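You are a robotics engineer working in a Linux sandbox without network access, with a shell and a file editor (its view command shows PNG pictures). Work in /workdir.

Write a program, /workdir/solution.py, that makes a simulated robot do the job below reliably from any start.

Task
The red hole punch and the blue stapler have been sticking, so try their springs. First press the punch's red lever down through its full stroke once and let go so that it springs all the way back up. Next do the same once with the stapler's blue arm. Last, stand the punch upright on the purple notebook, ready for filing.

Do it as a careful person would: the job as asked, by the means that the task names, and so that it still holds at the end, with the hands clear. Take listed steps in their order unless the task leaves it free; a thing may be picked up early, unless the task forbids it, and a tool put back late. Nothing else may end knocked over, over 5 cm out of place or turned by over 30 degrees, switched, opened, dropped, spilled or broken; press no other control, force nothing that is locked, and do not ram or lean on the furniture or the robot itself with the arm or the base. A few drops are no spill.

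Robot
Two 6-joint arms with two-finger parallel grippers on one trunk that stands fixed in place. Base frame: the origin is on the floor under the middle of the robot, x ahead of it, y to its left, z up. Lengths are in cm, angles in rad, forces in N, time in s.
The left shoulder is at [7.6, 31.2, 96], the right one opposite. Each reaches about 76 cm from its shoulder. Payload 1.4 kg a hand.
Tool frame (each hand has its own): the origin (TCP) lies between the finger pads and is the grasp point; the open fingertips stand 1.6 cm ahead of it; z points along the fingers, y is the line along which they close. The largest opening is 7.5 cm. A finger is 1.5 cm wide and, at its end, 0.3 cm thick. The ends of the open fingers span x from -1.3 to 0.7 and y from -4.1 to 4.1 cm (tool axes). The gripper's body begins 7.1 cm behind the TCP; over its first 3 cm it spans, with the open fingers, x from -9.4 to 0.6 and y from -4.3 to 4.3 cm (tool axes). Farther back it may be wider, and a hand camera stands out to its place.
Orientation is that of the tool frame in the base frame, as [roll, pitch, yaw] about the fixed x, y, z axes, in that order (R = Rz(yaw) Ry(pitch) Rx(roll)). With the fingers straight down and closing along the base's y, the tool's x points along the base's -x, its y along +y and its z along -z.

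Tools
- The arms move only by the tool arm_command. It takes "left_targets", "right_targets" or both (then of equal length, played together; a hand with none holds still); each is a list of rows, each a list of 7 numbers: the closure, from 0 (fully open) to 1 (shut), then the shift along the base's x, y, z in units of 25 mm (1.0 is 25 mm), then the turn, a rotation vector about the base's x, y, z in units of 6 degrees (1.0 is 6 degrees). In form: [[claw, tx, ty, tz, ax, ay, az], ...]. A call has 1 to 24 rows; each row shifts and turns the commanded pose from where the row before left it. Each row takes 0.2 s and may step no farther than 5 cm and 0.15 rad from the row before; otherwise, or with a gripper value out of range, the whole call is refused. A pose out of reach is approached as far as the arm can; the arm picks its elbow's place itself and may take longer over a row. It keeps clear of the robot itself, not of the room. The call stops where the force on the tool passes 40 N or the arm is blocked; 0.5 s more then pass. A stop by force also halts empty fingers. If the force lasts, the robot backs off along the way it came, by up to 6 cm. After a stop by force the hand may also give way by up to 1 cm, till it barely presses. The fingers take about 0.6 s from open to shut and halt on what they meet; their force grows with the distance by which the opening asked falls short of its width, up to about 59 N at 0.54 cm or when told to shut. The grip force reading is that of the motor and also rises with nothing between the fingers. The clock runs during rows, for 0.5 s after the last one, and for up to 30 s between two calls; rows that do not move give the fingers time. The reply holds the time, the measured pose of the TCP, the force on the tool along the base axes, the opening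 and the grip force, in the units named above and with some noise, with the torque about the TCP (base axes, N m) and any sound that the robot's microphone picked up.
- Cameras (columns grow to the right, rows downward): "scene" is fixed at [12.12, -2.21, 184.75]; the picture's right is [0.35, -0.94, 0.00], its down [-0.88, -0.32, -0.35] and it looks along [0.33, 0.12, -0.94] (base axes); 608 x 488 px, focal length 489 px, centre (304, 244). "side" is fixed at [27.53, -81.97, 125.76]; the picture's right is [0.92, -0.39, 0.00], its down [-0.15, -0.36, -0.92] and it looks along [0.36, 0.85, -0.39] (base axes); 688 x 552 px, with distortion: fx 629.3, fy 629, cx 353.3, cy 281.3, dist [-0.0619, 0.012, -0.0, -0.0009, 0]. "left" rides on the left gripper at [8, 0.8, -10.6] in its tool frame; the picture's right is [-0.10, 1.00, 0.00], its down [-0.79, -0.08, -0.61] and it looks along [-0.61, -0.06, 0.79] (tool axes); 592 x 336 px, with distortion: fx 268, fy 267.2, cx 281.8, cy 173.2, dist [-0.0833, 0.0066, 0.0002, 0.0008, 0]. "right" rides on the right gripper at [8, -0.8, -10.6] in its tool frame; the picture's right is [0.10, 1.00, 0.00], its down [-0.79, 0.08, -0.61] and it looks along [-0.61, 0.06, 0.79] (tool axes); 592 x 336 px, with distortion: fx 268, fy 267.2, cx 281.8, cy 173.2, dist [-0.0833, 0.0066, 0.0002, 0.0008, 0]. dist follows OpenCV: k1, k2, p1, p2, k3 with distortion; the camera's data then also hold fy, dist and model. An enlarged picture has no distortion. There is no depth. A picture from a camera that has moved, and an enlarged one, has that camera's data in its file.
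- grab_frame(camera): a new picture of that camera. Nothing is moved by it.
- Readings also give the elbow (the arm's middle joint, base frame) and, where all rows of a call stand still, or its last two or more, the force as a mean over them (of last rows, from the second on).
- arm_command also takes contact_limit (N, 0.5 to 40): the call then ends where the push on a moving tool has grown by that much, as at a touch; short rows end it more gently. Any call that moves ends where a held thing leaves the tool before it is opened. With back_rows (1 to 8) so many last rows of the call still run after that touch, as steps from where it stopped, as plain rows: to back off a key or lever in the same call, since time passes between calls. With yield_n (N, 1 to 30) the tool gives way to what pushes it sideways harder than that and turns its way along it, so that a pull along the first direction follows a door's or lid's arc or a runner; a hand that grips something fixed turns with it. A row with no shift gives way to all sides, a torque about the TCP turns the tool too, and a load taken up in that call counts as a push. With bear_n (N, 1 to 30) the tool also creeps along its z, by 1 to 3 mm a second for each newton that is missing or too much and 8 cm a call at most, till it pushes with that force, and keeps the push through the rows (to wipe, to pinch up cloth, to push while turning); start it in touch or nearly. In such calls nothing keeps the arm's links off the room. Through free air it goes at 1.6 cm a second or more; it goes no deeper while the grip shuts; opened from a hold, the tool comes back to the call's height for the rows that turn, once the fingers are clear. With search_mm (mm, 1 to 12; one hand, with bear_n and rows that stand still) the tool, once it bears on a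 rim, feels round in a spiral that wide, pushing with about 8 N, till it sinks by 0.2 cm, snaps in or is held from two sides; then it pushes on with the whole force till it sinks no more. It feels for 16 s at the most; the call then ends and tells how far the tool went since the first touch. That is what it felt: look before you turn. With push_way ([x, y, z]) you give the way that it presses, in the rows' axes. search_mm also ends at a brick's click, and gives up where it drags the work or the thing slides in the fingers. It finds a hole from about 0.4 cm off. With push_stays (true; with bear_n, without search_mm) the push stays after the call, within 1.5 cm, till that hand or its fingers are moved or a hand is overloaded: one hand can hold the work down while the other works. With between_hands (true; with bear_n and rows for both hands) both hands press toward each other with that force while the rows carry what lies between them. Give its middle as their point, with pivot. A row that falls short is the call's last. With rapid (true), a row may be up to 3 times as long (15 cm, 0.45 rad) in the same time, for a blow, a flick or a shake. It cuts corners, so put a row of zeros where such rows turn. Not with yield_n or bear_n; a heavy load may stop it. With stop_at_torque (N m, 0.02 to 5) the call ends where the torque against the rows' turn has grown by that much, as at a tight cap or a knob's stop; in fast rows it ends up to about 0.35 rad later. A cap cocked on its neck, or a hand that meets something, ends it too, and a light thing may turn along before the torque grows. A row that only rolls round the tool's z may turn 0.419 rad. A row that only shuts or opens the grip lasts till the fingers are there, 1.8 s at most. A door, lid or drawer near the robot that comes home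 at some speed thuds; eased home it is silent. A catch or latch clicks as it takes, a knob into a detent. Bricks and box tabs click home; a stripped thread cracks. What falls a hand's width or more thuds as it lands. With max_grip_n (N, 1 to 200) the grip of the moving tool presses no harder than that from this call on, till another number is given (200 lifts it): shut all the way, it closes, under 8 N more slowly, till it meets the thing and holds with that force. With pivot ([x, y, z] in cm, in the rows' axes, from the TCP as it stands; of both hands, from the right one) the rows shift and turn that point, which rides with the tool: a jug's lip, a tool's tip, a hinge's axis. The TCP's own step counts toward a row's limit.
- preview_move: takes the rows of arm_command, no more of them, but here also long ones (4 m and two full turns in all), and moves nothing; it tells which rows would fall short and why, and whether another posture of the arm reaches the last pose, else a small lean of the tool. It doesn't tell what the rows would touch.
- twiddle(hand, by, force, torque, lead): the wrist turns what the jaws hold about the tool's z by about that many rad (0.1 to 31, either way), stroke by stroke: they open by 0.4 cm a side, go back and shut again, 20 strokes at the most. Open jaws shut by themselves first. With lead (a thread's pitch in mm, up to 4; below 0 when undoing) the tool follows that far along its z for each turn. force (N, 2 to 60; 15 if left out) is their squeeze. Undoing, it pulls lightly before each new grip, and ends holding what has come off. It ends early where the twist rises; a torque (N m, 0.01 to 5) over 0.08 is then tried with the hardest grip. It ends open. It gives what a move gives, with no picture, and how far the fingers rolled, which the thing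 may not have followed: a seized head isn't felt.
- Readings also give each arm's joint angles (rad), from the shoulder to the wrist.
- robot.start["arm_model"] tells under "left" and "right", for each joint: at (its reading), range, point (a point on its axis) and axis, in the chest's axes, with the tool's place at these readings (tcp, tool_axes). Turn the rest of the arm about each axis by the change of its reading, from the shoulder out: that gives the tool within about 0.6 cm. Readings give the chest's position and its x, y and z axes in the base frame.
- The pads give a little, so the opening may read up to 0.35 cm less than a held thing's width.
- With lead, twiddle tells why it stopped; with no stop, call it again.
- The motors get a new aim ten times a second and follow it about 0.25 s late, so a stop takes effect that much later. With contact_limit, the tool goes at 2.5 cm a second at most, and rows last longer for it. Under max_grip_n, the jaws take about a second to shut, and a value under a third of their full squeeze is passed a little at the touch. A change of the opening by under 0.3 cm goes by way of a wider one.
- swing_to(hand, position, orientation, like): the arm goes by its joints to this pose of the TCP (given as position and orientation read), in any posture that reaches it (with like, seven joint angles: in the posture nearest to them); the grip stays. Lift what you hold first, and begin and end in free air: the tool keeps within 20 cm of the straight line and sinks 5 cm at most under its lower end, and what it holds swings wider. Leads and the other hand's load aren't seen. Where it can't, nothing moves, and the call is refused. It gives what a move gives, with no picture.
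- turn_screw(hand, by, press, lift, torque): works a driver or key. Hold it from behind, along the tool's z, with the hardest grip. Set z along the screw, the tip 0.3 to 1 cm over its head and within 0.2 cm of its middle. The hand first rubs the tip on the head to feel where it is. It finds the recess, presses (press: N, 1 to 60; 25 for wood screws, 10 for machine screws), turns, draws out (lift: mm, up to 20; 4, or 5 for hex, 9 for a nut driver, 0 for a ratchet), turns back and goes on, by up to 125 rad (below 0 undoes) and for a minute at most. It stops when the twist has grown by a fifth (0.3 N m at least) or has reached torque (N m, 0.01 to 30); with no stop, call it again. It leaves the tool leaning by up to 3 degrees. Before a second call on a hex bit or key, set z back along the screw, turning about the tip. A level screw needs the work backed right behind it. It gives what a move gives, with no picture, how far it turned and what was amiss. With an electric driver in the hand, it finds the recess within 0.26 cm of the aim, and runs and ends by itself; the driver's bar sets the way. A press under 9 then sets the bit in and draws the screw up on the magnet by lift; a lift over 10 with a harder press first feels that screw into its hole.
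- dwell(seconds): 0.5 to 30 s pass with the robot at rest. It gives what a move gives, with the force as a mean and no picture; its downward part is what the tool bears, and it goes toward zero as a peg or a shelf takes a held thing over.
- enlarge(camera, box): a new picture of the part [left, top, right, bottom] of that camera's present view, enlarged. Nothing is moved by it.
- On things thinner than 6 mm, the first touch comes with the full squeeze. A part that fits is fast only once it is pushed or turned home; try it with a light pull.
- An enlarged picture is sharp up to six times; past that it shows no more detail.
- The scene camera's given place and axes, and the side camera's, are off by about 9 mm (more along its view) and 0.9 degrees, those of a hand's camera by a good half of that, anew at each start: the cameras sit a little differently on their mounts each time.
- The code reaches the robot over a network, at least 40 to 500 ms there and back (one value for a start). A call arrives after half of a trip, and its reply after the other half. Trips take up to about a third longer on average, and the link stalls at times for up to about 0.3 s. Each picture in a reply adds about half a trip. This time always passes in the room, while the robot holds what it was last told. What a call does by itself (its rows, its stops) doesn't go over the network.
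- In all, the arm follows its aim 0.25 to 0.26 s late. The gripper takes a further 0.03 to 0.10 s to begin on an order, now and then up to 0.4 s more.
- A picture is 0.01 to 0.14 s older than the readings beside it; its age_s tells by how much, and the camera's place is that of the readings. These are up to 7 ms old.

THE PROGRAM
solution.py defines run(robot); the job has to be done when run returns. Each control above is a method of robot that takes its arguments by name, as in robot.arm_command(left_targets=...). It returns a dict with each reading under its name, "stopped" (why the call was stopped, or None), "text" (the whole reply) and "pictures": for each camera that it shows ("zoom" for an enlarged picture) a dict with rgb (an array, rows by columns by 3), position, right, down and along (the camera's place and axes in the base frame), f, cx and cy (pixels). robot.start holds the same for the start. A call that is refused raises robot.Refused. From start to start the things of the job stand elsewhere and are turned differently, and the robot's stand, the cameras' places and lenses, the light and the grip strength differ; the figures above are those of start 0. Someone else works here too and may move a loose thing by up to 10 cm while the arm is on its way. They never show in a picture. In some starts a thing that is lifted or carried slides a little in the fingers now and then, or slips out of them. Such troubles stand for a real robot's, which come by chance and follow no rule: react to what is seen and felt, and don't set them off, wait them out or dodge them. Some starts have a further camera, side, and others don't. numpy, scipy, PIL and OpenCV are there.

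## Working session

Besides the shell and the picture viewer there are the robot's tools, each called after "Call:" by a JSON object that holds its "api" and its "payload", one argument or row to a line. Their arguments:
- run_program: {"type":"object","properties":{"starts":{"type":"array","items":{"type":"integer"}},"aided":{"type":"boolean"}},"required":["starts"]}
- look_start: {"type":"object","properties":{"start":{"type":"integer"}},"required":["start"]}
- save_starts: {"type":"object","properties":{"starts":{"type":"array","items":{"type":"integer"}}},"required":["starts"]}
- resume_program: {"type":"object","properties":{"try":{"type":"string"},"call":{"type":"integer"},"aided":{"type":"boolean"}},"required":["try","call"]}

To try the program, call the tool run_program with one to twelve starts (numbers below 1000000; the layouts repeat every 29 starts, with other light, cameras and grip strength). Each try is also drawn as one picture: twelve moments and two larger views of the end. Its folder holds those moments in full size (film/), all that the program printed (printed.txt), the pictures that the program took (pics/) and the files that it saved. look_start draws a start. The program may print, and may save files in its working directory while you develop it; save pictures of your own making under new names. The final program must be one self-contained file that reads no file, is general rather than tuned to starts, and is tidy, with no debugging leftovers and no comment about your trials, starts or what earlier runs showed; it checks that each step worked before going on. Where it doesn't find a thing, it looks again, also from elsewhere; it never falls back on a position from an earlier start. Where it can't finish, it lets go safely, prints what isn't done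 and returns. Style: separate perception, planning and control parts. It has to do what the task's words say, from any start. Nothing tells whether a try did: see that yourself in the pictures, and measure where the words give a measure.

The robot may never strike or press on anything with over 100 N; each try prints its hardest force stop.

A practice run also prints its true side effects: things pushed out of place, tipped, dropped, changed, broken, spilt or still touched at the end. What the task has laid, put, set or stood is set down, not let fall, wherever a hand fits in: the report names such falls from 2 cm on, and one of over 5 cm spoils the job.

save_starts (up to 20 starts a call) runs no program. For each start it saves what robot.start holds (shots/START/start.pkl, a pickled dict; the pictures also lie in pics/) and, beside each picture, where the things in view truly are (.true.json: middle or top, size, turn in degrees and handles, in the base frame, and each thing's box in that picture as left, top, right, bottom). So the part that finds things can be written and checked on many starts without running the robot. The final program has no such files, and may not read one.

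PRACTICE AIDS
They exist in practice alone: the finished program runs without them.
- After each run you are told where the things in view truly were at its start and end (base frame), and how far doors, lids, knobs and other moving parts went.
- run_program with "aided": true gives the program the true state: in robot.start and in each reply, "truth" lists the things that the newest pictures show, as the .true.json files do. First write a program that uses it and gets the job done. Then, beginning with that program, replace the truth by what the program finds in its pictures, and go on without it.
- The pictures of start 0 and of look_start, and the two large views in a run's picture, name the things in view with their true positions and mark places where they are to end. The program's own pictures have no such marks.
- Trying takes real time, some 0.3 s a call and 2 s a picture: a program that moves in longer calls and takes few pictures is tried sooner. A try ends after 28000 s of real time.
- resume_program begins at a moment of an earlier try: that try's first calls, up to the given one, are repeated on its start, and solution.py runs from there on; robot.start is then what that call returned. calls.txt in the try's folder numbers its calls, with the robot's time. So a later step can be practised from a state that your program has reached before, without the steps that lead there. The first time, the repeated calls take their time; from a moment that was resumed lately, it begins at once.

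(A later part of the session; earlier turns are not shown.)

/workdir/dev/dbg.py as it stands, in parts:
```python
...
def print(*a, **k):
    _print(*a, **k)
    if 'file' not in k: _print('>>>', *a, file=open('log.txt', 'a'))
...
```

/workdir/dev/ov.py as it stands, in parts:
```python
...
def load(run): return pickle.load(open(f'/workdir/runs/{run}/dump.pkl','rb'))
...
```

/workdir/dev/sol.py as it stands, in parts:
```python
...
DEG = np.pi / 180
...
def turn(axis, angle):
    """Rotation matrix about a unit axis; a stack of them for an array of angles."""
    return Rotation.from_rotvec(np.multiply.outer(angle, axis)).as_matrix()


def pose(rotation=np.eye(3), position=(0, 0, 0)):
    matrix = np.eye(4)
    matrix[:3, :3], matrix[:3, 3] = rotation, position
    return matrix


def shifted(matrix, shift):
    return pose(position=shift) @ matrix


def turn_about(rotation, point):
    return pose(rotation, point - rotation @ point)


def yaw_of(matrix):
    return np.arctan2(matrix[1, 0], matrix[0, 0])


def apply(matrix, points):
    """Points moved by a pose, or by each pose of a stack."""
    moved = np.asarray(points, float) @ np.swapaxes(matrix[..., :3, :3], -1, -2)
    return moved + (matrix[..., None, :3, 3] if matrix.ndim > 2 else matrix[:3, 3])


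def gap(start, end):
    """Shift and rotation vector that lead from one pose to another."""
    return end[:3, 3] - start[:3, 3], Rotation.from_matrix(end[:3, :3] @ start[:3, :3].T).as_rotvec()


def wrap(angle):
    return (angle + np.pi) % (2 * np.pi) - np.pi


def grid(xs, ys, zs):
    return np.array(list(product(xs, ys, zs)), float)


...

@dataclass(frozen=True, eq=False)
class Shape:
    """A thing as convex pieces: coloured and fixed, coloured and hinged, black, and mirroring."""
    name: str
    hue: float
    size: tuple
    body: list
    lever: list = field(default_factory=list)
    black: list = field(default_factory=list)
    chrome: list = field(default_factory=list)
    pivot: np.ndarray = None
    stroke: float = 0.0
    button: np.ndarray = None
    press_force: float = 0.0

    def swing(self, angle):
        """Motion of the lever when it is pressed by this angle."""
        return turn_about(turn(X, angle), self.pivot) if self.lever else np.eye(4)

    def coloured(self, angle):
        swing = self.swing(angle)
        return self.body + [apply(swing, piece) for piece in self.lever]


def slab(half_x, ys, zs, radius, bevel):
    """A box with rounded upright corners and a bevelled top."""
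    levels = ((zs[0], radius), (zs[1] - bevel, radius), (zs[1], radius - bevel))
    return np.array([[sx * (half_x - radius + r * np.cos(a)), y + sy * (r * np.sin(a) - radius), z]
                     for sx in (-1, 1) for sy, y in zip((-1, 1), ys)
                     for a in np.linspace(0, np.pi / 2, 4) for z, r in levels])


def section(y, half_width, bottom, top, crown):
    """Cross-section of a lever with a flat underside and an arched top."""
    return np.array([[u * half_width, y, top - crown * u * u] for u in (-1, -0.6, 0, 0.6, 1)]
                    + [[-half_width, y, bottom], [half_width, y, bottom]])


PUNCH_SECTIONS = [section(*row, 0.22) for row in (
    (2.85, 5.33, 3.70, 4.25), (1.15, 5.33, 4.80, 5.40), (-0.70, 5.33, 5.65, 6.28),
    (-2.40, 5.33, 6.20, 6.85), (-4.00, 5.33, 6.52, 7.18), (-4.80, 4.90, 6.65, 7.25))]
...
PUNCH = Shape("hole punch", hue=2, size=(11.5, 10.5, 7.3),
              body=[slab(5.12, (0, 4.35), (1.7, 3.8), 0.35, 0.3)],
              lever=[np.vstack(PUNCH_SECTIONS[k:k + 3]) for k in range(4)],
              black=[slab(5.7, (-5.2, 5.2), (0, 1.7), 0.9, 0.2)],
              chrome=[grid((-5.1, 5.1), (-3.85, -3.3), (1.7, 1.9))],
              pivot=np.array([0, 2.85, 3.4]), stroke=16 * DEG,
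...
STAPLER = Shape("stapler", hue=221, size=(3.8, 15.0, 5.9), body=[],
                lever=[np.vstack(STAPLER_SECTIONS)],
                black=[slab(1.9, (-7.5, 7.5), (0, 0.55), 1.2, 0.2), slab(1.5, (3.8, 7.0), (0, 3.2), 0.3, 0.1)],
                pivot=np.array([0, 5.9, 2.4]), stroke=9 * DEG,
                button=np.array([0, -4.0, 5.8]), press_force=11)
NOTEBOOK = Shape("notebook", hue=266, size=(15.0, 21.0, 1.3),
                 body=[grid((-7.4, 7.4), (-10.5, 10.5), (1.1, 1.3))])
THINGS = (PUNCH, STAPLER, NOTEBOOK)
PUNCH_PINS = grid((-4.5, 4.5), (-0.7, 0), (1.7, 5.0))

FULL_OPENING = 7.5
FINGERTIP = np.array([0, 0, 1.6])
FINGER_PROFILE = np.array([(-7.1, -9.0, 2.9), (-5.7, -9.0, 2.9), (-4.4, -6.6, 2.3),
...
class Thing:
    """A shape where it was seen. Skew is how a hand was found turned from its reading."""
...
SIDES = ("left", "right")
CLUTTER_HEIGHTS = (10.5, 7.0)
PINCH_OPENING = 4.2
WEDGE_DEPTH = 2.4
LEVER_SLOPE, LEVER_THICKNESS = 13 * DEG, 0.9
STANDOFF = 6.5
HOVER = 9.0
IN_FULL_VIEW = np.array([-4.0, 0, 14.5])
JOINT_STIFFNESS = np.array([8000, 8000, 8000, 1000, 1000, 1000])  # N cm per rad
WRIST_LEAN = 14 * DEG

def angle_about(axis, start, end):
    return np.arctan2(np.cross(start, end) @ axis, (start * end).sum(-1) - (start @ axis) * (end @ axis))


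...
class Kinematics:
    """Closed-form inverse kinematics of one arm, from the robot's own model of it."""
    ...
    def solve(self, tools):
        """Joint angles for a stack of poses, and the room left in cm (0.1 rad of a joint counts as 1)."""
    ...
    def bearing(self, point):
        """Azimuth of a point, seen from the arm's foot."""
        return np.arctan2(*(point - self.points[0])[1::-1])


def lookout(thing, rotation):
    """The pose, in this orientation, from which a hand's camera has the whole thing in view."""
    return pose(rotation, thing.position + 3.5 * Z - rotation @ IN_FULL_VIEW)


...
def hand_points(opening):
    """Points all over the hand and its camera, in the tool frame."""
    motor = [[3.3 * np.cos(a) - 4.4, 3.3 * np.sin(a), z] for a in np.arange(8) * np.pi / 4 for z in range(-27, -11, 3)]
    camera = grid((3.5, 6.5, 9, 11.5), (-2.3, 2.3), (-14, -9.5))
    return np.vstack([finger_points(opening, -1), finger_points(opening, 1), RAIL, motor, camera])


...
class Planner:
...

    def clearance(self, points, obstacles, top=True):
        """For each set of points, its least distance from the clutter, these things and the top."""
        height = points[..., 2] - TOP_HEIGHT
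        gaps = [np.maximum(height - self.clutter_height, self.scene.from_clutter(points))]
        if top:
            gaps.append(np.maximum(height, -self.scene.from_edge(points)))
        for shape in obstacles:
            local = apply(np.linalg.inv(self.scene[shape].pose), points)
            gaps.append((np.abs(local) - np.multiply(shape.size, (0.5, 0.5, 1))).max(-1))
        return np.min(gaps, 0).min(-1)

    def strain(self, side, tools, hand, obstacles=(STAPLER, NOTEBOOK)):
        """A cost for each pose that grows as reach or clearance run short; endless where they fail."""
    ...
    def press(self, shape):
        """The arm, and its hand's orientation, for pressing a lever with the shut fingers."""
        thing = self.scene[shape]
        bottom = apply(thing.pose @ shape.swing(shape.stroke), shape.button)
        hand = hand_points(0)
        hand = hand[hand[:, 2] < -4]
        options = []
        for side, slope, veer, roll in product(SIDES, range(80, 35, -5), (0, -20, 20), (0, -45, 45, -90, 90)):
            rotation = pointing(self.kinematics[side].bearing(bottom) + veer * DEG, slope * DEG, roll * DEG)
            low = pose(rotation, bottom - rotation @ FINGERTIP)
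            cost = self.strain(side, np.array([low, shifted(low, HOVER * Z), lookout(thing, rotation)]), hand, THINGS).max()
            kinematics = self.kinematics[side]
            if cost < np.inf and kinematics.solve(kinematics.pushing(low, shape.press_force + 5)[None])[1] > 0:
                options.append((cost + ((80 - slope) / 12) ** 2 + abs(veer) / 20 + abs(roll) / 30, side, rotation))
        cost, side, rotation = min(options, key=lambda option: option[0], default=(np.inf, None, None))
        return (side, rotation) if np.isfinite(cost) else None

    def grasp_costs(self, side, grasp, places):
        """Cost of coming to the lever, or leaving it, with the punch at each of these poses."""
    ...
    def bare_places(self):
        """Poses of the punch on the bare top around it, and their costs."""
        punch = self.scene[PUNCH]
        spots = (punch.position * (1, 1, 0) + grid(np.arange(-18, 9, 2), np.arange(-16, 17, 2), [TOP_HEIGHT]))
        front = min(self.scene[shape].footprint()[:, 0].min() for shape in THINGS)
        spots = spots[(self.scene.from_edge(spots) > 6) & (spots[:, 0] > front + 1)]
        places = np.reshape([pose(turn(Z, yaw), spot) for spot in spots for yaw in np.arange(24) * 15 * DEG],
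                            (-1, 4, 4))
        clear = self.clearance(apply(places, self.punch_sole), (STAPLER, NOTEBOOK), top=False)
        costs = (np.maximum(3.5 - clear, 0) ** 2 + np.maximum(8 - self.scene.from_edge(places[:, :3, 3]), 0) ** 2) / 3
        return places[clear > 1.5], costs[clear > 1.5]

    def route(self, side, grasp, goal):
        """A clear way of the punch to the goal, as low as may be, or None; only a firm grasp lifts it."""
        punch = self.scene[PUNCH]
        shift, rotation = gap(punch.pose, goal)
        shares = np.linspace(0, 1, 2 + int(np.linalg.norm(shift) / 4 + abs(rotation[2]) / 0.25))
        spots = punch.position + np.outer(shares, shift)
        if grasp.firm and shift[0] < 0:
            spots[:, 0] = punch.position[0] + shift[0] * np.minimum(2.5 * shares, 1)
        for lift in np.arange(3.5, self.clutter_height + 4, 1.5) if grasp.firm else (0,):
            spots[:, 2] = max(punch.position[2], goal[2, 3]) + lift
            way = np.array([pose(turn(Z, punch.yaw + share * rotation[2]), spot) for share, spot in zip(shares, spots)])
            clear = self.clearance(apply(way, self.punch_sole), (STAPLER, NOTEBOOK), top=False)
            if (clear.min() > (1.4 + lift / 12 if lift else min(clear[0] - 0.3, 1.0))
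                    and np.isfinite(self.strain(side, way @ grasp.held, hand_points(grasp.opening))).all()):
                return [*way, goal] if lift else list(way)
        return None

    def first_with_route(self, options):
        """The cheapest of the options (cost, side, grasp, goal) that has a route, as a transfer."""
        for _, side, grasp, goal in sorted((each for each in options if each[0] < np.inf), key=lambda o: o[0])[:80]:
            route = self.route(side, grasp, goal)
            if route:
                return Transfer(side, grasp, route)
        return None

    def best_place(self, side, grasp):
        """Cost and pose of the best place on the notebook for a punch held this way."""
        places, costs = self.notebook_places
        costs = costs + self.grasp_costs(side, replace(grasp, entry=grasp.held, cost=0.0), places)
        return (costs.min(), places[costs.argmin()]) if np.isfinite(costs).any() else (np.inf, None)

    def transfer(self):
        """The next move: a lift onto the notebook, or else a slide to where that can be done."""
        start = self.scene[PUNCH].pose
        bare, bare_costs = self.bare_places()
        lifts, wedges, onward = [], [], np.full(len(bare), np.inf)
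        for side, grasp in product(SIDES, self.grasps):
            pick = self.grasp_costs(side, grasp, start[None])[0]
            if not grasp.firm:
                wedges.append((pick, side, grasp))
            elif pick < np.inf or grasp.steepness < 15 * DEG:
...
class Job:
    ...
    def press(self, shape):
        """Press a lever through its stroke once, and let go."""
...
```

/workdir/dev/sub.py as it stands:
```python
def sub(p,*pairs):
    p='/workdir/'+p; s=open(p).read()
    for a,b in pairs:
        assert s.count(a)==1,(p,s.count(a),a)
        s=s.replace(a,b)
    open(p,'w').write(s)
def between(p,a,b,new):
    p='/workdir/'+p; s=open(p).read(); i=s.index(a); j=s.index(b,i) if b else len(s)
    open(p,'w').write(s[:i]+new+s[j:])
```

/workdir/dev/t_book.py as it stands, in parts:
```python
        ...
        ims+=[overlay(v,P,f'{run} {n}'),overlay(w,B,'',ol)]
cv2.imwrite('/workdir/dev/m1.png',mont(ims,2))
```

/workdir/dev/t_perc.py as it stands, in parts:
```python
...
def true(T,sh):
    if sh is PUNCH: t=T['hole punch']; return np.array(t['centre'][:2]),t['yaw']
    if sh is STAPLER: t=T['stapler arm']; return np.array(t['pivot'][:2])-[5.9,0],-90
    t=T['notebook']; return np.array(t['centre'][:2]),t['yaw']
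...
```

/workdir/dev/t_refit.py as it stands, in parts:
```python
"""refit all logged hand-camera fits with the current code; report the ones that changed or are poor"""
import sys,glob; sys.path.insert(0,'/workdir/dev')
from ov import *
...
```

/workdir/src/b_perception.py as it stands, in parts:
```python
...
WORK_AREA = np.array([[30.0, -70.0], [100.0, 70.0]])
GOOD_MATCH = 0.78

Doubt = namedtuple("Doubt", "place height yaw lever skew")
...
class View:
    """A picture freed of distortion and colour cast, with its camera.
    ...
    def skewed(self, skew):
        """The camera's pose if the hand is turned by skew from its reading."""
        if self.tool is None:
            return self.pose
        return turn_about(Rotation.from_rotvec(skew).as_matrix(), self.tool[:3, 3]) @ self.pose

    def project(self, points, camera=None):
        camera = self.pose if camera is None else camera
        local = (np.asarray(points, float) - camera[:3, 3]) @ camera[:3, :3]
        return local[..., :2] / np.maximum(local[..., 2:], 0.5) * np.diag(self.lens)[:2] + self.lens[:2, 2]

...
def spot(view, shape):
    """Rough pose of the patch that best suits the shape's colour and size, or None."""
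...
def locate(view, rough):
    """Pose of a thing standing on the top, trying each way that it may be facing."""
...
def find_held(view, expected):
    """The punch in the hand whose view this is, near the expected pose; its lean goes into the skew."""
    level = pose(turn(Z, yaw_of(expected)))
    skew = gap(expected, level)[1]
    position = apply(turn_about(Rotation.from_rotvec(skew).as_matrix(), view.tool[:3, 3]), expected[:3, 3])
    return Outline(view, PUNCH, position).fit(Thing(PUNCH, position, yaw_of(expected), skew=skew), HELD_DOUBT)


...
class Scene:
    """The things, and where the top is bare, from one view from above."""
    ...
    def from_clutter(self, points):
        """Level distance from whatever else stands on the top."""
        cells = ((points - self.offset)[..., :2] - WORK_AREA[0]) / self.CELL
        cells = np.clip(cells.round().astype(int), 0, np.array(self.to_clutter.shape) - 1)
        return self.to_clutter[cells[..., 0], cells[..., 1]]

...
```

View /workdir/start0/pics/000_side.png

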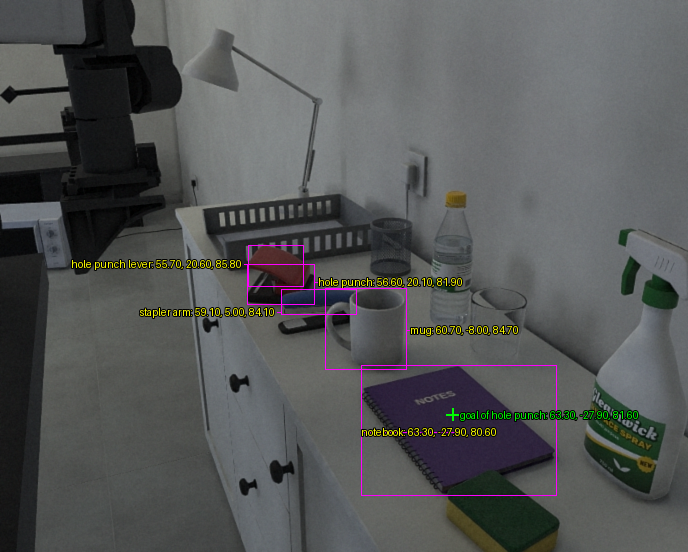

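```bash
cd /workdir && rm -rf dev/src_v3 && cp -r src dev/src_v3 && cat > /tmp/e1.py <<'EOF'
import sys; sys.path.insert(0,'/workdir/dev')
from sub import *
sub('src/a_head.py',
("PUNCH_PINS = grid((-4.5, 4.5), (-0.7, 0), (1.7, 5.0))\n",
 "PUNCH_PINS = grid((-4.5, 4.5), (-0.7, 0), (1.7, 5.0))\nPUNCH_SOLE = grid(np.linspace(-5.6, 5.6, 5), np.linspace(-5.1, 5.1, 5), [0])\nPUNCH_MIDDLE = np.array([0, 0, 3.5])\n"),
('''def pose(rotation=np.eye(3)''','''def turn_by(vector):
    return Rotation.from_rotvec(vector).as_matrix()


def pose(rotation=np.eye(3)'''),
("    return Rotation.from_rotvec(np.multiply.outer(angle, axis)).as_matrix()","    return turn_by(np.multiply.outer(angle, axis))"))
sub('src/b_perception.py',
("turn_about(Rotation.from_rotvec(skew).as_matrix(), self.tool[:3, 3])","turn_about(turn_by(skew), self.tool[:3, 3])"),
("turn_about(Rotation.from_rotvec(skew).as_matrix(), view.tool[:3, 3])","turn_about(turn_by(skew), view.tool[:3, 3])"),
("GOOD_MATCH = 0.78\n","GOOD_MATCH, FAIR_MATCH = 0.78, 0.6\n"))
sub('src/c_planning.py',
("PINCH_OPENING = 4.2\n","PINCH_OPENING, RELEASE_OPENING = 4.2, 4.6\n"),
("HOVER = 9.0\n","HOVER = 9.0\nROUTE_LEGS, BRISK_TURN = 20, 2.0\nSECOND_MOVE_COST = 5.0\n"))
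between('src/c_planning.py','@dataclass(frozen=True, eq=False)\nclass Grasp:','    def clearance(self','''@dataclass(frozen=True, eq=False)
class Grasp:
    """A pinch of the edge of the punch's lever, in the punch's frame.

    It is held with the lever flat between the pads. The hand's entry may be steeper than that, to
    clear things nearby or to stay within reach; the punch then tilts to suit it as it is lifted.
    """
    entry: np.ndarray
    held: np.ndarray
    opening: float
    steepness: float = 0.0
    cost: float = 0.0

    @property
    def wedged(self):
        """Whether the entry is so steep that the lever first lies askew between the pads."""
        return self.steepness > 30 * DEG

    @property
    def release(self):
        """The grasp as the hand leaves it, with the punch upright."""
        return Grasp(self.held, self.held, RELEASE_OPENING)

    def backed(self, distance):
        return shifted(self.entry, -distance * (self.entry if self.wedged else self.held)[:3, 2])

    @property
    def hover(self):
        """Where the hand comes in from, and first looks at the punch."""
        return shifted(self.backed(STANDOFF + 3), 3 * Z) if self.wedged else shifted(self.backed(STANDOFF), HOVER * Z)

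    def tilt(self, angle):
        """How the punch stands on its lowest corner while the hand is this much steeper than held."""
        tilted = turn_about(turn(self.held[:3, 0] * np.sign(self.held[2, 1]), angle), PUNCH_MIDDLE)
        return shifted(tilted, -apply(tilted, PUNCH_SOLE)[:, 2].min() * Z)


def lever_grasp(heading, steepness, roll):
    """The grasp that comes from this far round from the lever's front, and this much steeper than it."""
    normal = turn(X, -LEVER_SLOPE) @ Z
    along = turn(normal, heading) @ np.cross(normal, X)
    x = np.sign(heading) * np.interp(abs(heading) / DEG, (0, 30, 45, 75), (0, 2.2, 3.3, 4.0))
    y = np.interp(abs(heading) / DEG, (0, 45, 90), (-3.5, -3.3, -3.0))
    place = np.array([x, y, 6.78 - (y + 3.5) * np.tan(LEVER_SLOPE) - 0.005 * x * x])
    flat = np.column_stack([np.cross(normal, along), normal, along])
    steep = flat @ turn(X, steepness)
    grasp = Grasp(pose(steep @ turn(Z, roll), place + 0.8 * np.sin(steepness) * Z), pose(flat @ turn(Z, roll), place),
                  PINCH_OPENING, steepness, (heading / DEG / 60) ** 2 + (steepness / DEG / 12) ** 1.5)
    if not grasp.wedged:
        return grasp
    width = WEDGE_DEPTH * np.tan(steepness) + LEVER_THICKNESS / np.cos(steepness)
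    edge = place - 1.3 * along - LEVER_THICKNESS / 2 * normal
    return replace(grasp, entry=pose(grasp.entry[:3, :3], edge + steep @ (0, width / 2, WEDGE_DEPTH - FINGERTIP[2])),
                   opening=min(width + 2.6, FULL_OPENING),
                   cost=1.5 * abs(np.sin(2 * heading)) + (heading / DEG / 90) ** 4 + steepness / DEG / 10)


def lever_grasps():
    """Grasps all round the lever's edge that keep the open hand off the punch, coming and going."""
    pieces = [ConvexHull(piece).equations for piece in PUNCH.coloured(0) + PUNCH.black + [PUNCH_PINS]]

    def room(grasp):
        swept = np.vstack([apply(grasp.backed(distance), hand_points(grasp.opening)) for distance in (0, 1, 2, 4)])
        return min((swept @ planes[:, :3].T + planes[:, 3]).max(1).min() for planes in pieces)

    grasps = [lever_grasp(*np.radians(angles))
              for angles in product(range(-105, 106, 15), (0, 10, 20, 35, 45, 55), (0, 180))
              if abs(angles[0]) <= 60 or angles[1] > 30]
    return [grasp for grasp in grasps if room(grasp) > 0.55 and room(grasp.release) > 0.2]


@dataclass(frozen=True, eq=False)
class Transfer:
    """One move of the punch: the arm, the grasp, the hand's poses on the way, and the punch's at the end."""
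    side: str
    grasp: Grasp
    way: np.ndarray
    goal: np.ndarray


class Planner:
    """Chooses arms and hand poses that are within reach and clear of the scene.

    Whim gives a cost to add to each choice, so that one that has failed need not be made again.
    """

    def __init__(self, kinematics, grasps, scene, clutter_height, whim):
        self.kinematics, self.grasps, self.scene = kinematics, grasps, scene
        self.clutter_height, self.whim = clutter_height, whim

''')
sub('src/c_planning.py',
("                options.append((cost + ((80 - slope) / 12) ** 2 + abs(veer) / 20 + abs(roll) / 30, side, rotation))",
 "                cost += ((80 - slope) / 12) ** 2 + abs(veer) / 20 + abs(roll) / 30 + self.whim()\n                options.append((cost, side, rotation))"),
("self.clearance(apply(places, self.punch_sole)","self.clearance(apply(places, PUNCH_SOLE)"))
between('src/c_planning.py','    def route(self','','''    def route(self, side, grasp, goal):
        """Hand poses that take the punch to above the goal, clear of all but as low as may be, or None."""
        punch = self.scene[PUNCH]
        shift = goal[:3, 3] - punch.position
        turned = np.subtract(*(self.kinematics[side].facing(place @ grasp.held) for place in (goal, punch.pose)))
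        shares = np.linspace(0, 1, ROUTE_LEGS + 1)
        spots = punch.position + np.outer(shares, shift * (1, 1, 0)) + max(shift[2], 0) * Z
        if shift[0] < 0:
            spots[:, 0] = punch.position[0] + shift[0] * np.minimum(2.5 * shares, 1)
        for tilt_rate, yaw_rate in product((BRISK_TURN, grasp.steepness), (abs(turned), max(abs(turned), BRISK_TURN))):
            yaws = punch.yaw + np.clip(turned, -yaw_rate * shares, yaw_rate * shares)
            tilts = np.maximum(grasp.steepness - tilt_rate * shares, 0)
            low = np.array([pose(turn(Z, yaw), spot) @ grasp.tilt(tilt) for yaw, spot, tilt in zip(yaws, spots, tilts)])
            for lift in np.arange(3.5, self.clutter_height + 4, 1.5):
                way = shifted(low, lift * Z)
                if (self.clearance(apply(way, PUNCH_SOLE), (STAPLER, NOTEBOOK), top=False).min() > 1.4 + lift / 12
                        and np.isfinite(self.strain(side, way @ grasp.held, hand_points(1))).all()):
                    return way @ grasp.held
        return None

    def first_with_route(self, options):
        """The cheapest of the options (cost, side, grasp, goal) that has a route: its cost and transfer."""
        for cost, side, grasp, goal in sorted((each for each in options if each[0] < np.inf), key=lambda o: o[0])[:60]:
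            way = self.route(side, grasp, goal)
            if way is not None:
                return cost, Transfer(side, grasp, way, goal)
        return np.inf, None

    def best_place(self, side, grasp):
        """Cost and pose of the best place on the notebook for a punch held this way."""
        places, costs = self.notebook_places
        costs = costs + self.grasp_costs(side, grasp.release, places)
        return (costs.min(), places[costs.argmin()]) if np.isfinite(costs).any() else (np.inf, None)

    def transfer(self):
        """The next move: onto the notebook, or else to a bare place from where that is easier."""
        start = self.scene[PUNCH].pose
        choices = [(self.grasp_costs(side, grasp, start[None])[0] + self.whim(), side, grasp)
                   for side, grasp in product(SIDES, self.grasps)]
        ends = {(side, grasp): self.best_place(side, grasp) for pick, side, grasp in choices
                if pick < np.inf or grasp.steepness < 15 * DEG}
        choices = sorted((choice for choice in choices if choice[0] < np.inf), key=lambda choice: choice[0])
        direct = self.first_with_route([(pick + ends[side, grasp][0], side, grasp, ends[side, grasp][1])
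                                        for pick, side, grasp in choices])
        if not choices or direct[0] < choices[0][0] + SECOND_MOVE_COST:
            return direct[1]
        bare, bare_costs = self.bare_places()
        onward = np.full(len(bare), np.inf)
        for (side, grasp), (cost, _) in ends.items():
            if cost < np.inf and grasp.steepness < 15 * DEG:
                onward = np.minimum(onward, cost + self.grasp_costs(side, grasp, bare))
        ready = onward < np.inf
        bare, bare_costs = bare[ready], (SECOND_MOVE_COST + bare_costs + onward + self.effort(start, bare))[ready]
        options = []
        for pick, side, grasp in choices[:20]:
            costs = pick + bare_costs + self.grasp_costs(side, grasp.release, bare)
            options += [(costs[k], side, grasp, bare[k]) for k in np.argsort(costs)[:6]]
        return min(direct, self.first_with_route(options), key=lambda each: each[0])[1]

    @staticmethod
    def effort(start, goals):
        """A cost for shifting and turning the punch from one pose to each of the others."""
        turned = np.abs(angle_about(Z, start[:3, 0], goals[:, :3, 0]))
        return np.linalg.norm(goals[:, :3, 3] - start[:3, 3], axis=1) / 20 + turned / 2
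''')
sub('src/c_planning.py',
('''        return np.arctan2(*(point - self.points[0])[1::-1])
''','''        return np.arctan2(*(point - self.points[0])[1::-1])

    def facing(self, tool):
        """Azimuth of a hand's fingers, counted without a jump anywhere in the arm's range."""
        bearing = self.bearing(tool[:3, 3])
        return bearing + wrap(np.arctan2(tool[1, 2], tool[0, 2]) - bearing)
'''))
EOF
python3 /tmp/e1.py && cat > dev/t_plan.py <<'EOF'
import sys,pickle,json,glob,time; sys.path.insert(0,'dev')
from sol import *
np.set_printoptions(precision=1,suppress=True,linewidth=200)
GR=lever_grasps()
def gname(g):
    a=g.held[:3,0]*np.sign(g.held[2,1]); return f"d{np.degrees(np.arctan2(-a[1],-a[0])):.0f}/m{g.steepness/DEG:.0f}/{'u' if g.held[2,1]>0 else 'n'}"
def scene_of(i):
    s=pickle.load(open(f'shots/{i}/start.pkl','rb')); T={a['name']:a for a in json.load(open(f'shots/{i}/pics/000_scene.true.json'))['things']}
    v=View(s['pictures']['scene']); th=[locate(v,spot(v,sh)) for sh in THINGS]; S=Scene(v,th)
    S.offset=np.r_[np.array(T['hole punch']['centre'][:2])-th[0].position[:2],0]
    return {sd:Kinematics(s,sd) for sd in SIDES},S
def chain(K,S):
    out=[]; keep=S.things[PUNCH]
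    for k in range(3):
        t=None
        for H in CLUTTER_HEIGHTS:
            t=Planner(K,GR,S,H,lambda:0).transfer()
            if t: break
        if not t: out.append('NONE'); break
        g=t.goal; yaw=np.arctan2(g[1,0],g[0,0]); fin=g[2,3]>81
        rows=sum(int(np.ceil(max(np.linalg.norm(gap(a,b)[0])/4.5,np.linalg.norm(gap(a,b)[1])/0.145))) for a,b in zip(t.way,t.way[1:]))
        out.append(f"{t.side[0]} {gname(t.grasp)}{'' if H>10 else ' LOW'} ->"+('NB' if fin else f"{g[:2,3]}")+f" b{wrap(yaw+np.pi/2)/DEG:.0f} h{t.way[-1][2,3]-86.7:.0f}"+(f' rows{rows}' if rows>20 else ''))
        if fin: break
        S.things[PUNCH]=Thing(PUNCH,g[:3,3]-S.offset,yaw)
    S.things[PUNCH]=keep
    return ' | '.join(out)
if __name__=='__main__':
    print(len(GR),' '.join(gname(g) for g in GR if g.held[0,3]>=0))
    for g in GR: assert np.abs((g.tilt(g.steepness)@g.held)[:3,:3]-g.entry[:3,:3]).max()<1e-6
    for i in (list(map(int,sys.argv[1:])) or range(1,15)):
        K,S=scene_of(i); t0=time.time(); P=Planner(K,GR,S,10.5,lambda:0); o=[]
        for sh in (PUNCH,STAPLER):
            r=P.press(sh); o.append(r and f"{r[0][0]}{np.degrees(np.arcsin(-r[1][2,2])):.0f}/{np.degrees(np.arcsin(r[1][2,1])):.0f}")
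        t1=time.time(); p=S[PUNCH]
        print(i,*o,p.position[:2],f'b{wrap(p.yaw+np.pi/2)/DEG:.0f}:',chain(K,S),f'{t1-t0:.1f}s {time.time()-t1:.1f}s')
EOF
cat src/*.py > dev/sol.py && python3 dev/t_plan.py
```

```text
132 d-0/m0/u d0/m0/n d-0/m10/u d0/m10/n d-0/m20/u d0/m20/n d-0/m35/u d0/m35/n d-0/m45/u d0/m45/n d-0/m55/u d0/m55/n d15/m0/u d15/m0/n d15/m10/u d15/m10/n d15/m20/u d15/m20/n d15/m35/u d15/m35/n d15/m45/u d15/m45/n d15/m55/u d15/m55/n d29/m0/u d29/m0/n d29/m10/u d29/m10/n d29/m20/u d29/m20/n d29/m35/n d29/m45/n d29/m55/n d44/m0/u d44/m0/n d44/m10/u d44/m10/n d44/m20/u d44/m20/n d44/m35/u d44/m35/n d44/m45/u d44/m45/n d44/m55/u d44/m55/n d59/m0/u d59/m0/n d59/m10/u d59/m10/n d59/m20/u d59/m20/n d59/m35/u d59/m35/n d59/m45/u d59/m45/n d59/m55/u d59/m55/n d75/m35/u d75/m35/n d75/m45/u d75/m45/n d75/m55/u d75/m55/n d90/m35/u d90/m35/n d90/m45/u d90/m45/n d90/m55/u d90/m55/n d105/m35/n d105/m45/n d105/m55/n
1 l60/-30 l65/0 [62.6 21.5] b99: l d-90/m45/u ->NB b50 h14 0.7s 1.1s
2 l55/-35 l55/0 [66.7 22.7] b-133: NONE 0.6s 3.8s
3 l75/0 l65/0 [53.4 26.9] b-58: l d44/m10/n ->NB b-90 h14 0.8s 1.6s
4 l65/0 l65/0 [56.1 25.2] b99: r d-44/m10/n ->NB b20 h14 0.6s 1.3s
5 l60/0 l50/40 [61.5 31.5] b-63: l d59/m10/n ->NB b-90 h14 0.6s 1.8s
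6 l70/0 l60/0 [52.  19.6] b87: r d-29/m10/n ->NB b0 h14 0.8s 1.5s
7 l50/0 l60/-30 [69.2 24.6] b-25: l d44/m0/n ->[59.2 18.6] b-15 h14 | r d29/m0/n ->NB b-50 h14 0.7s 3.4s
8 l60/0 l65/0 [63.4 27.3] b28: l d-15/m0/u ->NB b-20 h14 1.1s 2.3s
9 l65/0 l60/0 [60.9 27. ] b31: l d-15/m0/u ->NB b-10 h14 1.3s 3.0s
10 l55/-35 l60/0 [66.7 17.7] b83: l d-90/m35/u ->NB b50 h14 1.3s 1.3s
11 l70/0 l55/0 [59.  24.9] b-19: l d0/m0/n ->NB b-20 h14 0.8s 1.7s
12 l75/0 l65/0 [51.4 24.4] b-102: l d90/m35/n ->NB b-130 h14 1.5s 1.9s
13 l75/0 l65/0 [54.3 20.7] b18: r d0/m0/n ->NB b-20 h14 1.5s 1.9s
14 l65/0 l65/0 [58.4 28.5] b66: l d-44/m0/u ->NB b30 h14 0.8s 1.3s
```

```bash
cd /workdir && cat > dev/t_why.py <<'EOF'
import sys; sys.path.insert(0,'dev')
from t_plan import *
i=int(sys.argv[1]); K,S=scene_of(i)
if len(sys.argv)>2: S.things[PUNCH]=replace(S.things[PUNCH],yaw=(float(sys.argv[2])-90)*DEG)
P=Planner(K,GR,S,10.5,lambda:0); start=S[PUNCH].pose
print('punch',S[PUNCH].position,'book',S[NOTEBOOK].position,'stapler',S[STAPLER].position)
bare,bc=P.bare_places(); print(len(bare),np.unique(bare[:,:2,3].round(),axis=0).tolist())
onward=np.full(len(bare),np.inf)
for sd,g in product(SIDES,GR):
    if g.steepness<15*DEG:
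        c=P.best_place(sd,g)[0]
        if c<np.inf: onward=np.minimum(onward,c+P.grasp_costs(sd,g,bare))
print('ready',(onward<np.inf).sum(),sorted(set(np.round([wrap(yaw_of(b)+np.pi/2)/DEG for b in bare[onward<np.inf]]))))
for sd,g in product(SIDES,GR):
    p=P.grasp_costs(sd,g,start[None])[0]
    if p<np.inf:
        c,goal=P.best_place(sd,g); r=P.grasp_costs(sd,g.release,bare)
        print(sd,gname(g),f'pick {p:.1f} place {c:.1f}', 'route',goal is not None and P.route(sd,g,goal) is not None,'bare',(r<np.inf).sum(),'both',((r+onward)<np.inf).sum())
EOF
python3 dev/t_why.py 2
```

```text
punch [66.7 22.7 80. ] book [ 65.7 -22.9  80. ] stapler [64.1  9.9 80. ]
944 [[57.0, 19.0], [57.0, 21.0], [57.0, 23.0], [57.0, 25.0], [57.0, 27.0], [57.0, 29.0], [57.0, 31.0], [59.0, 19.0], [59.0, 21.0], [59.0, 23.0], [59.0, 25.0], [59.0, 27.0], [59.0, 29.0], [59.0, 31.0], [61.0, 19.0], [61.0, 21.0], [61.0, 23.0], [61.0, 25.0], [61.0, 27.0], [61.0, 29.0], [63.0, 19.0], [63.0, 21.0], [63.0, 23.0], [63.0, 25.0], [63.0, 27.0], [63.0, 29.0], [65.0, 19.0], [65.0, 21.0], [65.0, 23.0], [65.0, 25.0], [65.0, 27.0], [65.0, 29.0], [67.0, 19.0], [67.0, 21.0], [67.0, 23.0], [67.0, 25.0], [67.0, 27.0], [67.0, 29.0], [69.0, 19.0], [69.0, 21.0], [69.0, 23.0], [69.0, 25.0], [69.0, 27.0], [69.0, 29.0], [71.0, 19.0], [71.0, 21.0], [71.0, 23.0], [71.0, 25.0], [71.0, 27.0], [71.0, 29.0], [73.0, 19.0], [73.0, 21.0], [73.0, 23.0], [73.0, 25.0], [73.0, 27.0], [73.0, 29.0], [75.0, 19.0], [75.0, 21.0], [75.0, 23.0]]
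ready 468 [np.float64(-105.0), np.float64(-90.0), np.float64(-75.0), np.float64(-60.0), np.float64(-45.0), np.float64(-30.0), np.float64(-15.0), np.float64(0.0), np.float64(15.0), np.float64(30.0), np.float64(45.0), np.float64(60.0), np.float64(75.0), np.float64(90.0), np.float64(105.0), np.float64(120.0)]
```

```bash
cd /workdir && grep -E "PLAN|SURVEY|>>>" runs/014_start2/log.txt | cut -c1-200; cat >> dev/t_why.py <<'EOF'
if 1:
  for sd,g in product(SIDES,GR):
    T=np.array([start@g.entry,start@g.backed(STANDOFF),start@g.hover]); ang,room=K[sd].solve(T); cl=P.clearance(apply(T,hand_points(g.opening)),(STAPLER,NOTEBOOK))
    if room.min()>-3: print(sd,gname(g),room,cl,ang[room.argmin()])
print(K['left'].limits)
EOF
python3 dev/t_why.py 2 | tail -n +4
```

```text
SURVEY 5 hole punch [65.31 24.98 80.02] y137 m0.97; stapler [62.61 12.17 80.  ] y-90 m0.97; notebook [ 64.2  -20.64  79.97] y89 m0.97; off [0. 0. 0.] front [-0.03 49.67]
PLAN left slope 55 y_z -0.57
SURVEY 35 hole punch [66.98 23.14 80.01] y136 m0.97; stapler [64.4  10.38 80.01] y-90 m0.99; notebook [ 65.89 -22.44  79.97] y89 m0.97; off [ 1.69 -1.81  0.  ] front [-0.03 49.67]
PLAN left slope 55 y_z 0.00
SURVEY 60 hole punch [67.21 23.02 80.02] y136 m0.98; stapler [64.49 10.22 80.  ] y-90 m0.97; notebook [ 66.06 -22.59  79.97] y89 m0.97; off [ 1.86 -1.95  0.  ] front [-0.03 49.67]
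PLAN left d90/m45/n slide [57.21 27.02 80.02] yaw -165 h 0.0
>>> Trying again: the left arm stopped: stopped in row 10 (left hand): the held thing left the tool; the commanded pose is now the measured one
SURVEY 79 hole punch [66.21 22.67 80.02] y147 m0.98; stapler [64.64 10.07 80.  ] y-90 m0.97; notebook [ 66.23 -22.73  79.97] y89 m0.97; off [ 2.03 -2.09  0.  ] front [-0.03 49.66]
PLAN left d105/m45/u slide [58.21 24.67 80.02] yaw -165 h 0.0
SURVEY 99 hole punch [61.16 22.7  80.01] y-161 m0.98; stapler [64.64 10.18 80.  ] y-90 m0.96; notebook [ 66.27 -22.61  79.97] y89 m0.97; off [ 2.04 -1.98  0.  ] front [-0.03 49.66]
PLAN left d44/m0/n final [ 64.77 -22.59  81.27] yaw -170 h 13.8
SURVEY 134 hole punch [ 65.19 -22.47  81.3 ] y-171 m0.96; stapler [64.65 10.07 80.  ] y-90 m0.96; notebook [ 66.13 -22.73  79.98] y90 m0.90; off [ 2.04 -2.09  0.  ] front [ 0.03 50.13]
>>> Done.
left d75/m35/n [1.4 2.6 1.8] [0.  0.  2.4] [-0.2  1.2  0.7  0.7  0.8  0.5]
left d75/m45/n [-0.   1.   0.1] [0.  1.1 3.6] [-0.1  1.4  0.2  1.   1.   0.5]
left d75/m55/n [-1.8 -1.  -2.1] [0.  2.  4.4] [-0.1  1.1  0.2  1.4  1.1  0.4]
left d90/m35/u [-1.8 -2.4 -2.8] [1.2 1.1 2.8] [-0.2  0.4  1.9  0.   1.  -2.3]
left d90/m35/n [6.5 8.7 8.5] [0.  0.  2.6] [-0.2  0.9  1.3  0.1  1.   0.8]
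left d90/m45/u [-2.1 -2.6 -2.8] [2.8 1.6 3.9] [-0.1  0.4  1.7  0.3  1.1 -2.3]
left d90/m45/n [4.4 6.7 6.3] [0.  0.9 3.6] [-0.1  1.   1.1  0.4  1.1  0.8]
left d90/m55/u [-2.2 -2.5 -2.6] [3.2 2.7 4.8] [-0.   0.5  1.5  0.6  1.3 -2.3]
left d90/m55/n [1.7 3.3 2.6] [0.  2.  4.7] [-0.1  1.1  0.8  0.7  1.3  0.8]
left d105/m35/n [10.  10.4 10.5] [0.  0.  2.8] [-0.1  0.8  1.5 -0.2  1.2  1.1]
left d105/m45/n [ 8.  10.7 10.8] [0.  1.1 3.8] [-0.1  0.8  1.4  0.1  1.3  1. ]
left d105/m55/n [4.6 7.1 6.6] [0.  1.8 5.2] [-0.1  0.9  1.1  0.4  1.4  1. ]
[[-2.6  3. ]
 [-1.5  2.1]
 [ 0.   3.1]
 [-1.5  1.5]
 [ 0.   3.1]
 [-2.1  2.1]]
```

```bash
cd /workdir && cat > dev/t_hand.py <<'EOF'
import sys; sys.path.insert(0,'dev')
from t_plan import *
i=int(sys.argv[1]); K,S=scene_of(i); name=sys.argv[2]
if len(sys.argv)>3: S.things[PUNCH]=replace(S.things[PUNCH],yaw=(float(sys.argv[3])-90)*DEG)
s=pickle.load(open(f'shots/{i}/start.pkl','rb')); v=View(s['pictures']['scene'])
g=[g for g in GR if gname(g)==name][0]; pts=apply(S[PUNCH].pose@g.entry,hand_points(g.opening))
k=10; xs=np.arange(40,100,1/k); ys=np.arange(60,-40,-1/k)
cells=np.stack(np.meshgrid(xs[::-1],ys,[80.],indexing='ij'),-1)[:,:,0]
im=cv2.remap(np.float32(v.rgb),v.project(cells-S.offset).astype(np.float32),None,cv2.INTER_LINEAR); im=np.uint8(np.clip(im/np.percentile(im,99),0,1)*255).copy()
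cl=S.from_clutter(cells)==0; im[cl]=(im[cl]*0.7+np.array([0,70,0])).astype(np.uint8)
for p in pts:
    h=p[2]-80; cv2.circle(im,(int((60-p[1])*k),int((100-p[0])*k)),3,(255,0,0) if h<7.8 else (255,255,0) if h<11.3 else (0,0,255),-1)
cv2.imwrite('dev/m1.png',im[...,::-1])
EOF
python3 dev/t_hand.py 2 d90/m45/n
```

```text
(no output)
```

View /workdir/dev/m1.png

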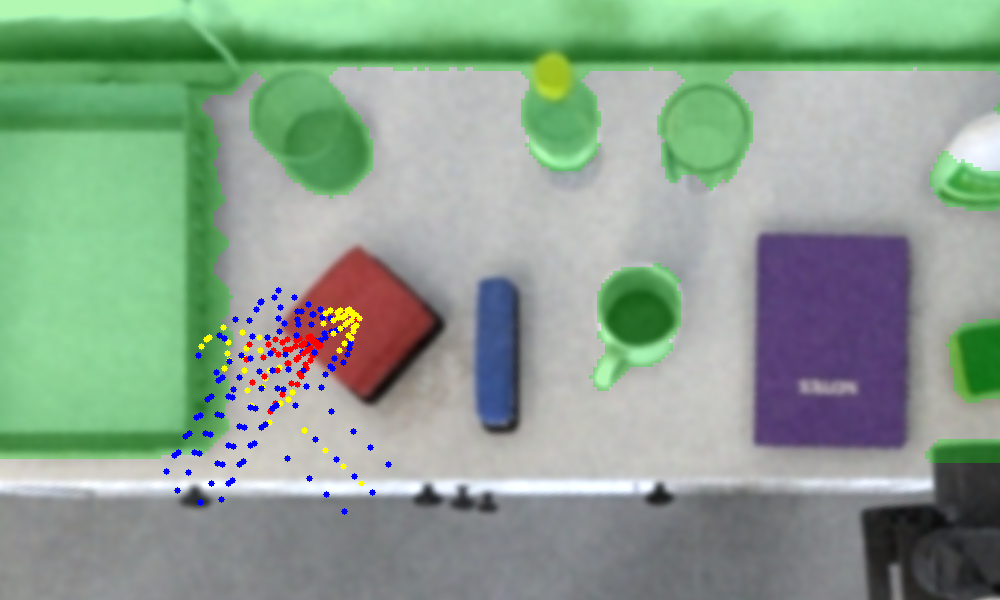

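```bash
cd /workdir && sed -i 's/P=Planner(K,GR,S,10.5,/P=Planner(K,GR,S,7.0,/; s/^if 1:/if 0:/' dev/t_why.py && python3 dev/t_why.py 2 | cut -c1-200
```

```text
punch [66.7 22.7 80. ] book [ 65.7 -22.9  80. ] stapler [64.1  9.9 80. ]
944 [[57.0, 19.0], [57.0, 21.0], [57.0, 23.0], [57.0, 25.0], [57.0, 27.0], [57.0, 29.0], [57.0, 31.0], [59.0, 19.0], [59.0, 21.0], [59.0, 23.0], [59.0, 25.0], [59.0, 27.0], [59.0, 29.0], [59.0, 31.0],
ready 501 [np.float64(-105.0), np.float64(-90.0), np.float64(-75.0), np.float64(-60.0), np.float64(-45.0), np.float64(-30.0), np.float64(-15.0), np.float64(0.0), np.float64(15.0), np.float64(30.0), np
left d90/m45/n pick 7.9 place 1.7 route False bare 2 both 0
left d90/m55/n pick 9.0 place 1.7 route False bare 2 both 0
left d105/m55/n pick 9.5 place 2.6 route False bare 0 both 0
[[-2.6  3. ]
 [-1.5  2.1]
 [ 0.   3.1]
 [-1.5  1.5]
 [ 0.   3.1]
 [-2.1  2.1]]
```

```bash
cd /workdir && cat > dev/t_route.py <<'EOF'
import sys; sys.path.insert(0,'dev')
from t_plan import *
i=int(sys.argv[1]); K,S=scene_of(i); name=sys.argv[2]; sd=sys.argv[3]
if len(sys.argv)>4: S.things[PUNCH]=replace(S.things[PUNCH],yaw=(float(sys.argv[4])-90)*DEG)
P=Planner(K,GR,S,7.0,lambda:0); g=[g for g in GR if gname(g)==name][0]
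c,goal=P.best_place(sd,g); print(goal[:3,3],wrap(yaw_of(goal)+np.pi/2)/DEG)
P.clutter_height=10.5
_s=P.strain
def st(side,tools,hand,*a):
    ang,room=K[side].solve(tools); print('z',tools[-1,2,3].round(1),'room',room,ang[room.argmin()]); print('   clear',P.clearance(apply(tools,hand),(STAPLER,NOTEBOOK))); return _s(side,tools,hand,*a)
P.strain=st; print(P.route(sd,g,goal) is not None)
EOF
python3 dev/t_route.py 2 d90/m45/n left
```

```text
[ 64.2 -22.9  81.3] -109.99999999999997
z 100.4 room [-3.4 -0.5  2.4  5.2  7.9  8.9  8.2  7.6  6.4  6.5  6.5  6.7  6.8  7.   7.2  7.2  7.2  7.2  6.9  5.5  3.9] [-0.1  1.   0.2  1.2  1.1  0.8]
   clear [13.4 13.2 13.7 13.1 12.8 11.8 11.3  9.6  8.4  8.   7.2  6.5  6.   5.6  5.6  6.1  6.1  6.7  6.7  7.2  7.2]
z 101.9 room [-4.1 -1.3  1.7  4.5  7.3  8.9  8.2  7.6  6.9  6.9  7.   7.1  7.2  7.2  7.2  7.2  7.2  7.2  6.7  5.3  3.7] [-0.1  1.   0.2  1.2  1.1  0.8]
   clear [14.9 14.5 14.3 14.6 13.7 13.2 11.8 10.8  9.5  9.   8.2  7.6  7.1  7.1  7.1  7.1  7.6  7.6  8.   8.2  8.7]
z 100.4 room [-3.4  0.6  4.6  8.5  7.9  7.6  7.4  7.2  5.7  5.9  6.1  6.3  6.5  6.8  7.1  7.2  7.2  7.2  6.9  5.4  3.9] [-0.1  1.   0.2  1.2  1.1  0.8]
   clear [13.4 13.3 14.  13.7 13.2 12.4 10.9  9.5  8.4  7.5  6.9  6.4  6.3  6.   6.1  6.1  6.6  6.7  7.   7.2  7.2]
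z 101.9 room [-4.1 -0.2  3.9  7.7  7.9  7.6  7.4  7.2  6.3  6.4  6.6  6.8  7.   7.2  7.2  7.2  7.2  7.2  6.7  5.2  3.7] [-0.1  1.   0.2  1.2  1.1  0.8]
   clear [14.9 14.5 14.4 14.8 14.2 13.3 11.8 10.7  9.5  8.4  7.9  7.4  7.1  7.1  7.1  7.2  7.6  7.8  8.2  8.2  8.7]
z 100.4 room [-3.4 -1.8 -0.2  1.3  2.7  4.   5.3  6.4  7.4  8.   7.8  7.5  7.3  7.1  7.   6.9  6.9  6.9  6.2  5.1  3.9] [-0.1  1.   0.2  1.2  1.1  0.8]
   clear [13.4 13.4 13.4 14.4 15.1 13.2 12.5 12.3 12.1 11.9 11.6 11.2 10.6 10.   9.3  8.7  8.2  8.   8.   7.9  7.2]
z 101.9 room [-4.1 -2.5 -1.   0.5  1.9  3.3  4.5  5.7  6.7  7.3  7.8  7.5  7.3  7.1  7.   6.9  6.9  6.7  5.9  4.9  3.7] [-0.1  1.   0.2  1.2  1.1  0.8]
   clear [14.9 14.7 14.6 14.8 15.3 14.1 14.  13.8 13.6 13.4 13.1 12.7 12.1 11.5 10.8 10.2  9.6  9.1  8.9  8.8  8.7]
z 100.4 room [-3.4 -0.7  1.7  4.   5.9  6.9  7.4  7.2  7.   6.9  6.8  6.7  6.6  6.6  6.6  6.6  6.7  6.8  6.2  5.1  3.9] [-0.1  1.   0.2  1.2  1.1  0.8]
   clear [13.4 13.4 13.8 14.8 14.8 13.  12.5 12.3 12.1 11.9 11.6 11.2 10.6 10.   9.3  8.7  8.7  8.2  8.   7.9  7.2]
z 101.9 room [-4.1 -1.5  0.9  3.2  5.1  6.1  7.   7.2  7.   6.9  6.8  6.7  6.6  6.6  6.6  6.6  6.7  6.8  5.9  4.9  3.7] [-0.1  1.   0.2  1.2  1.1  0.8]
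   clear [14.9 14.7 14.7 15.2 15.3 14.1 14.  13.8 13.6 13.4 13.1 12.7 12.1 11.5 10.8 10.2  9.6  9.5  8.9  8.8  8.7]
False
```

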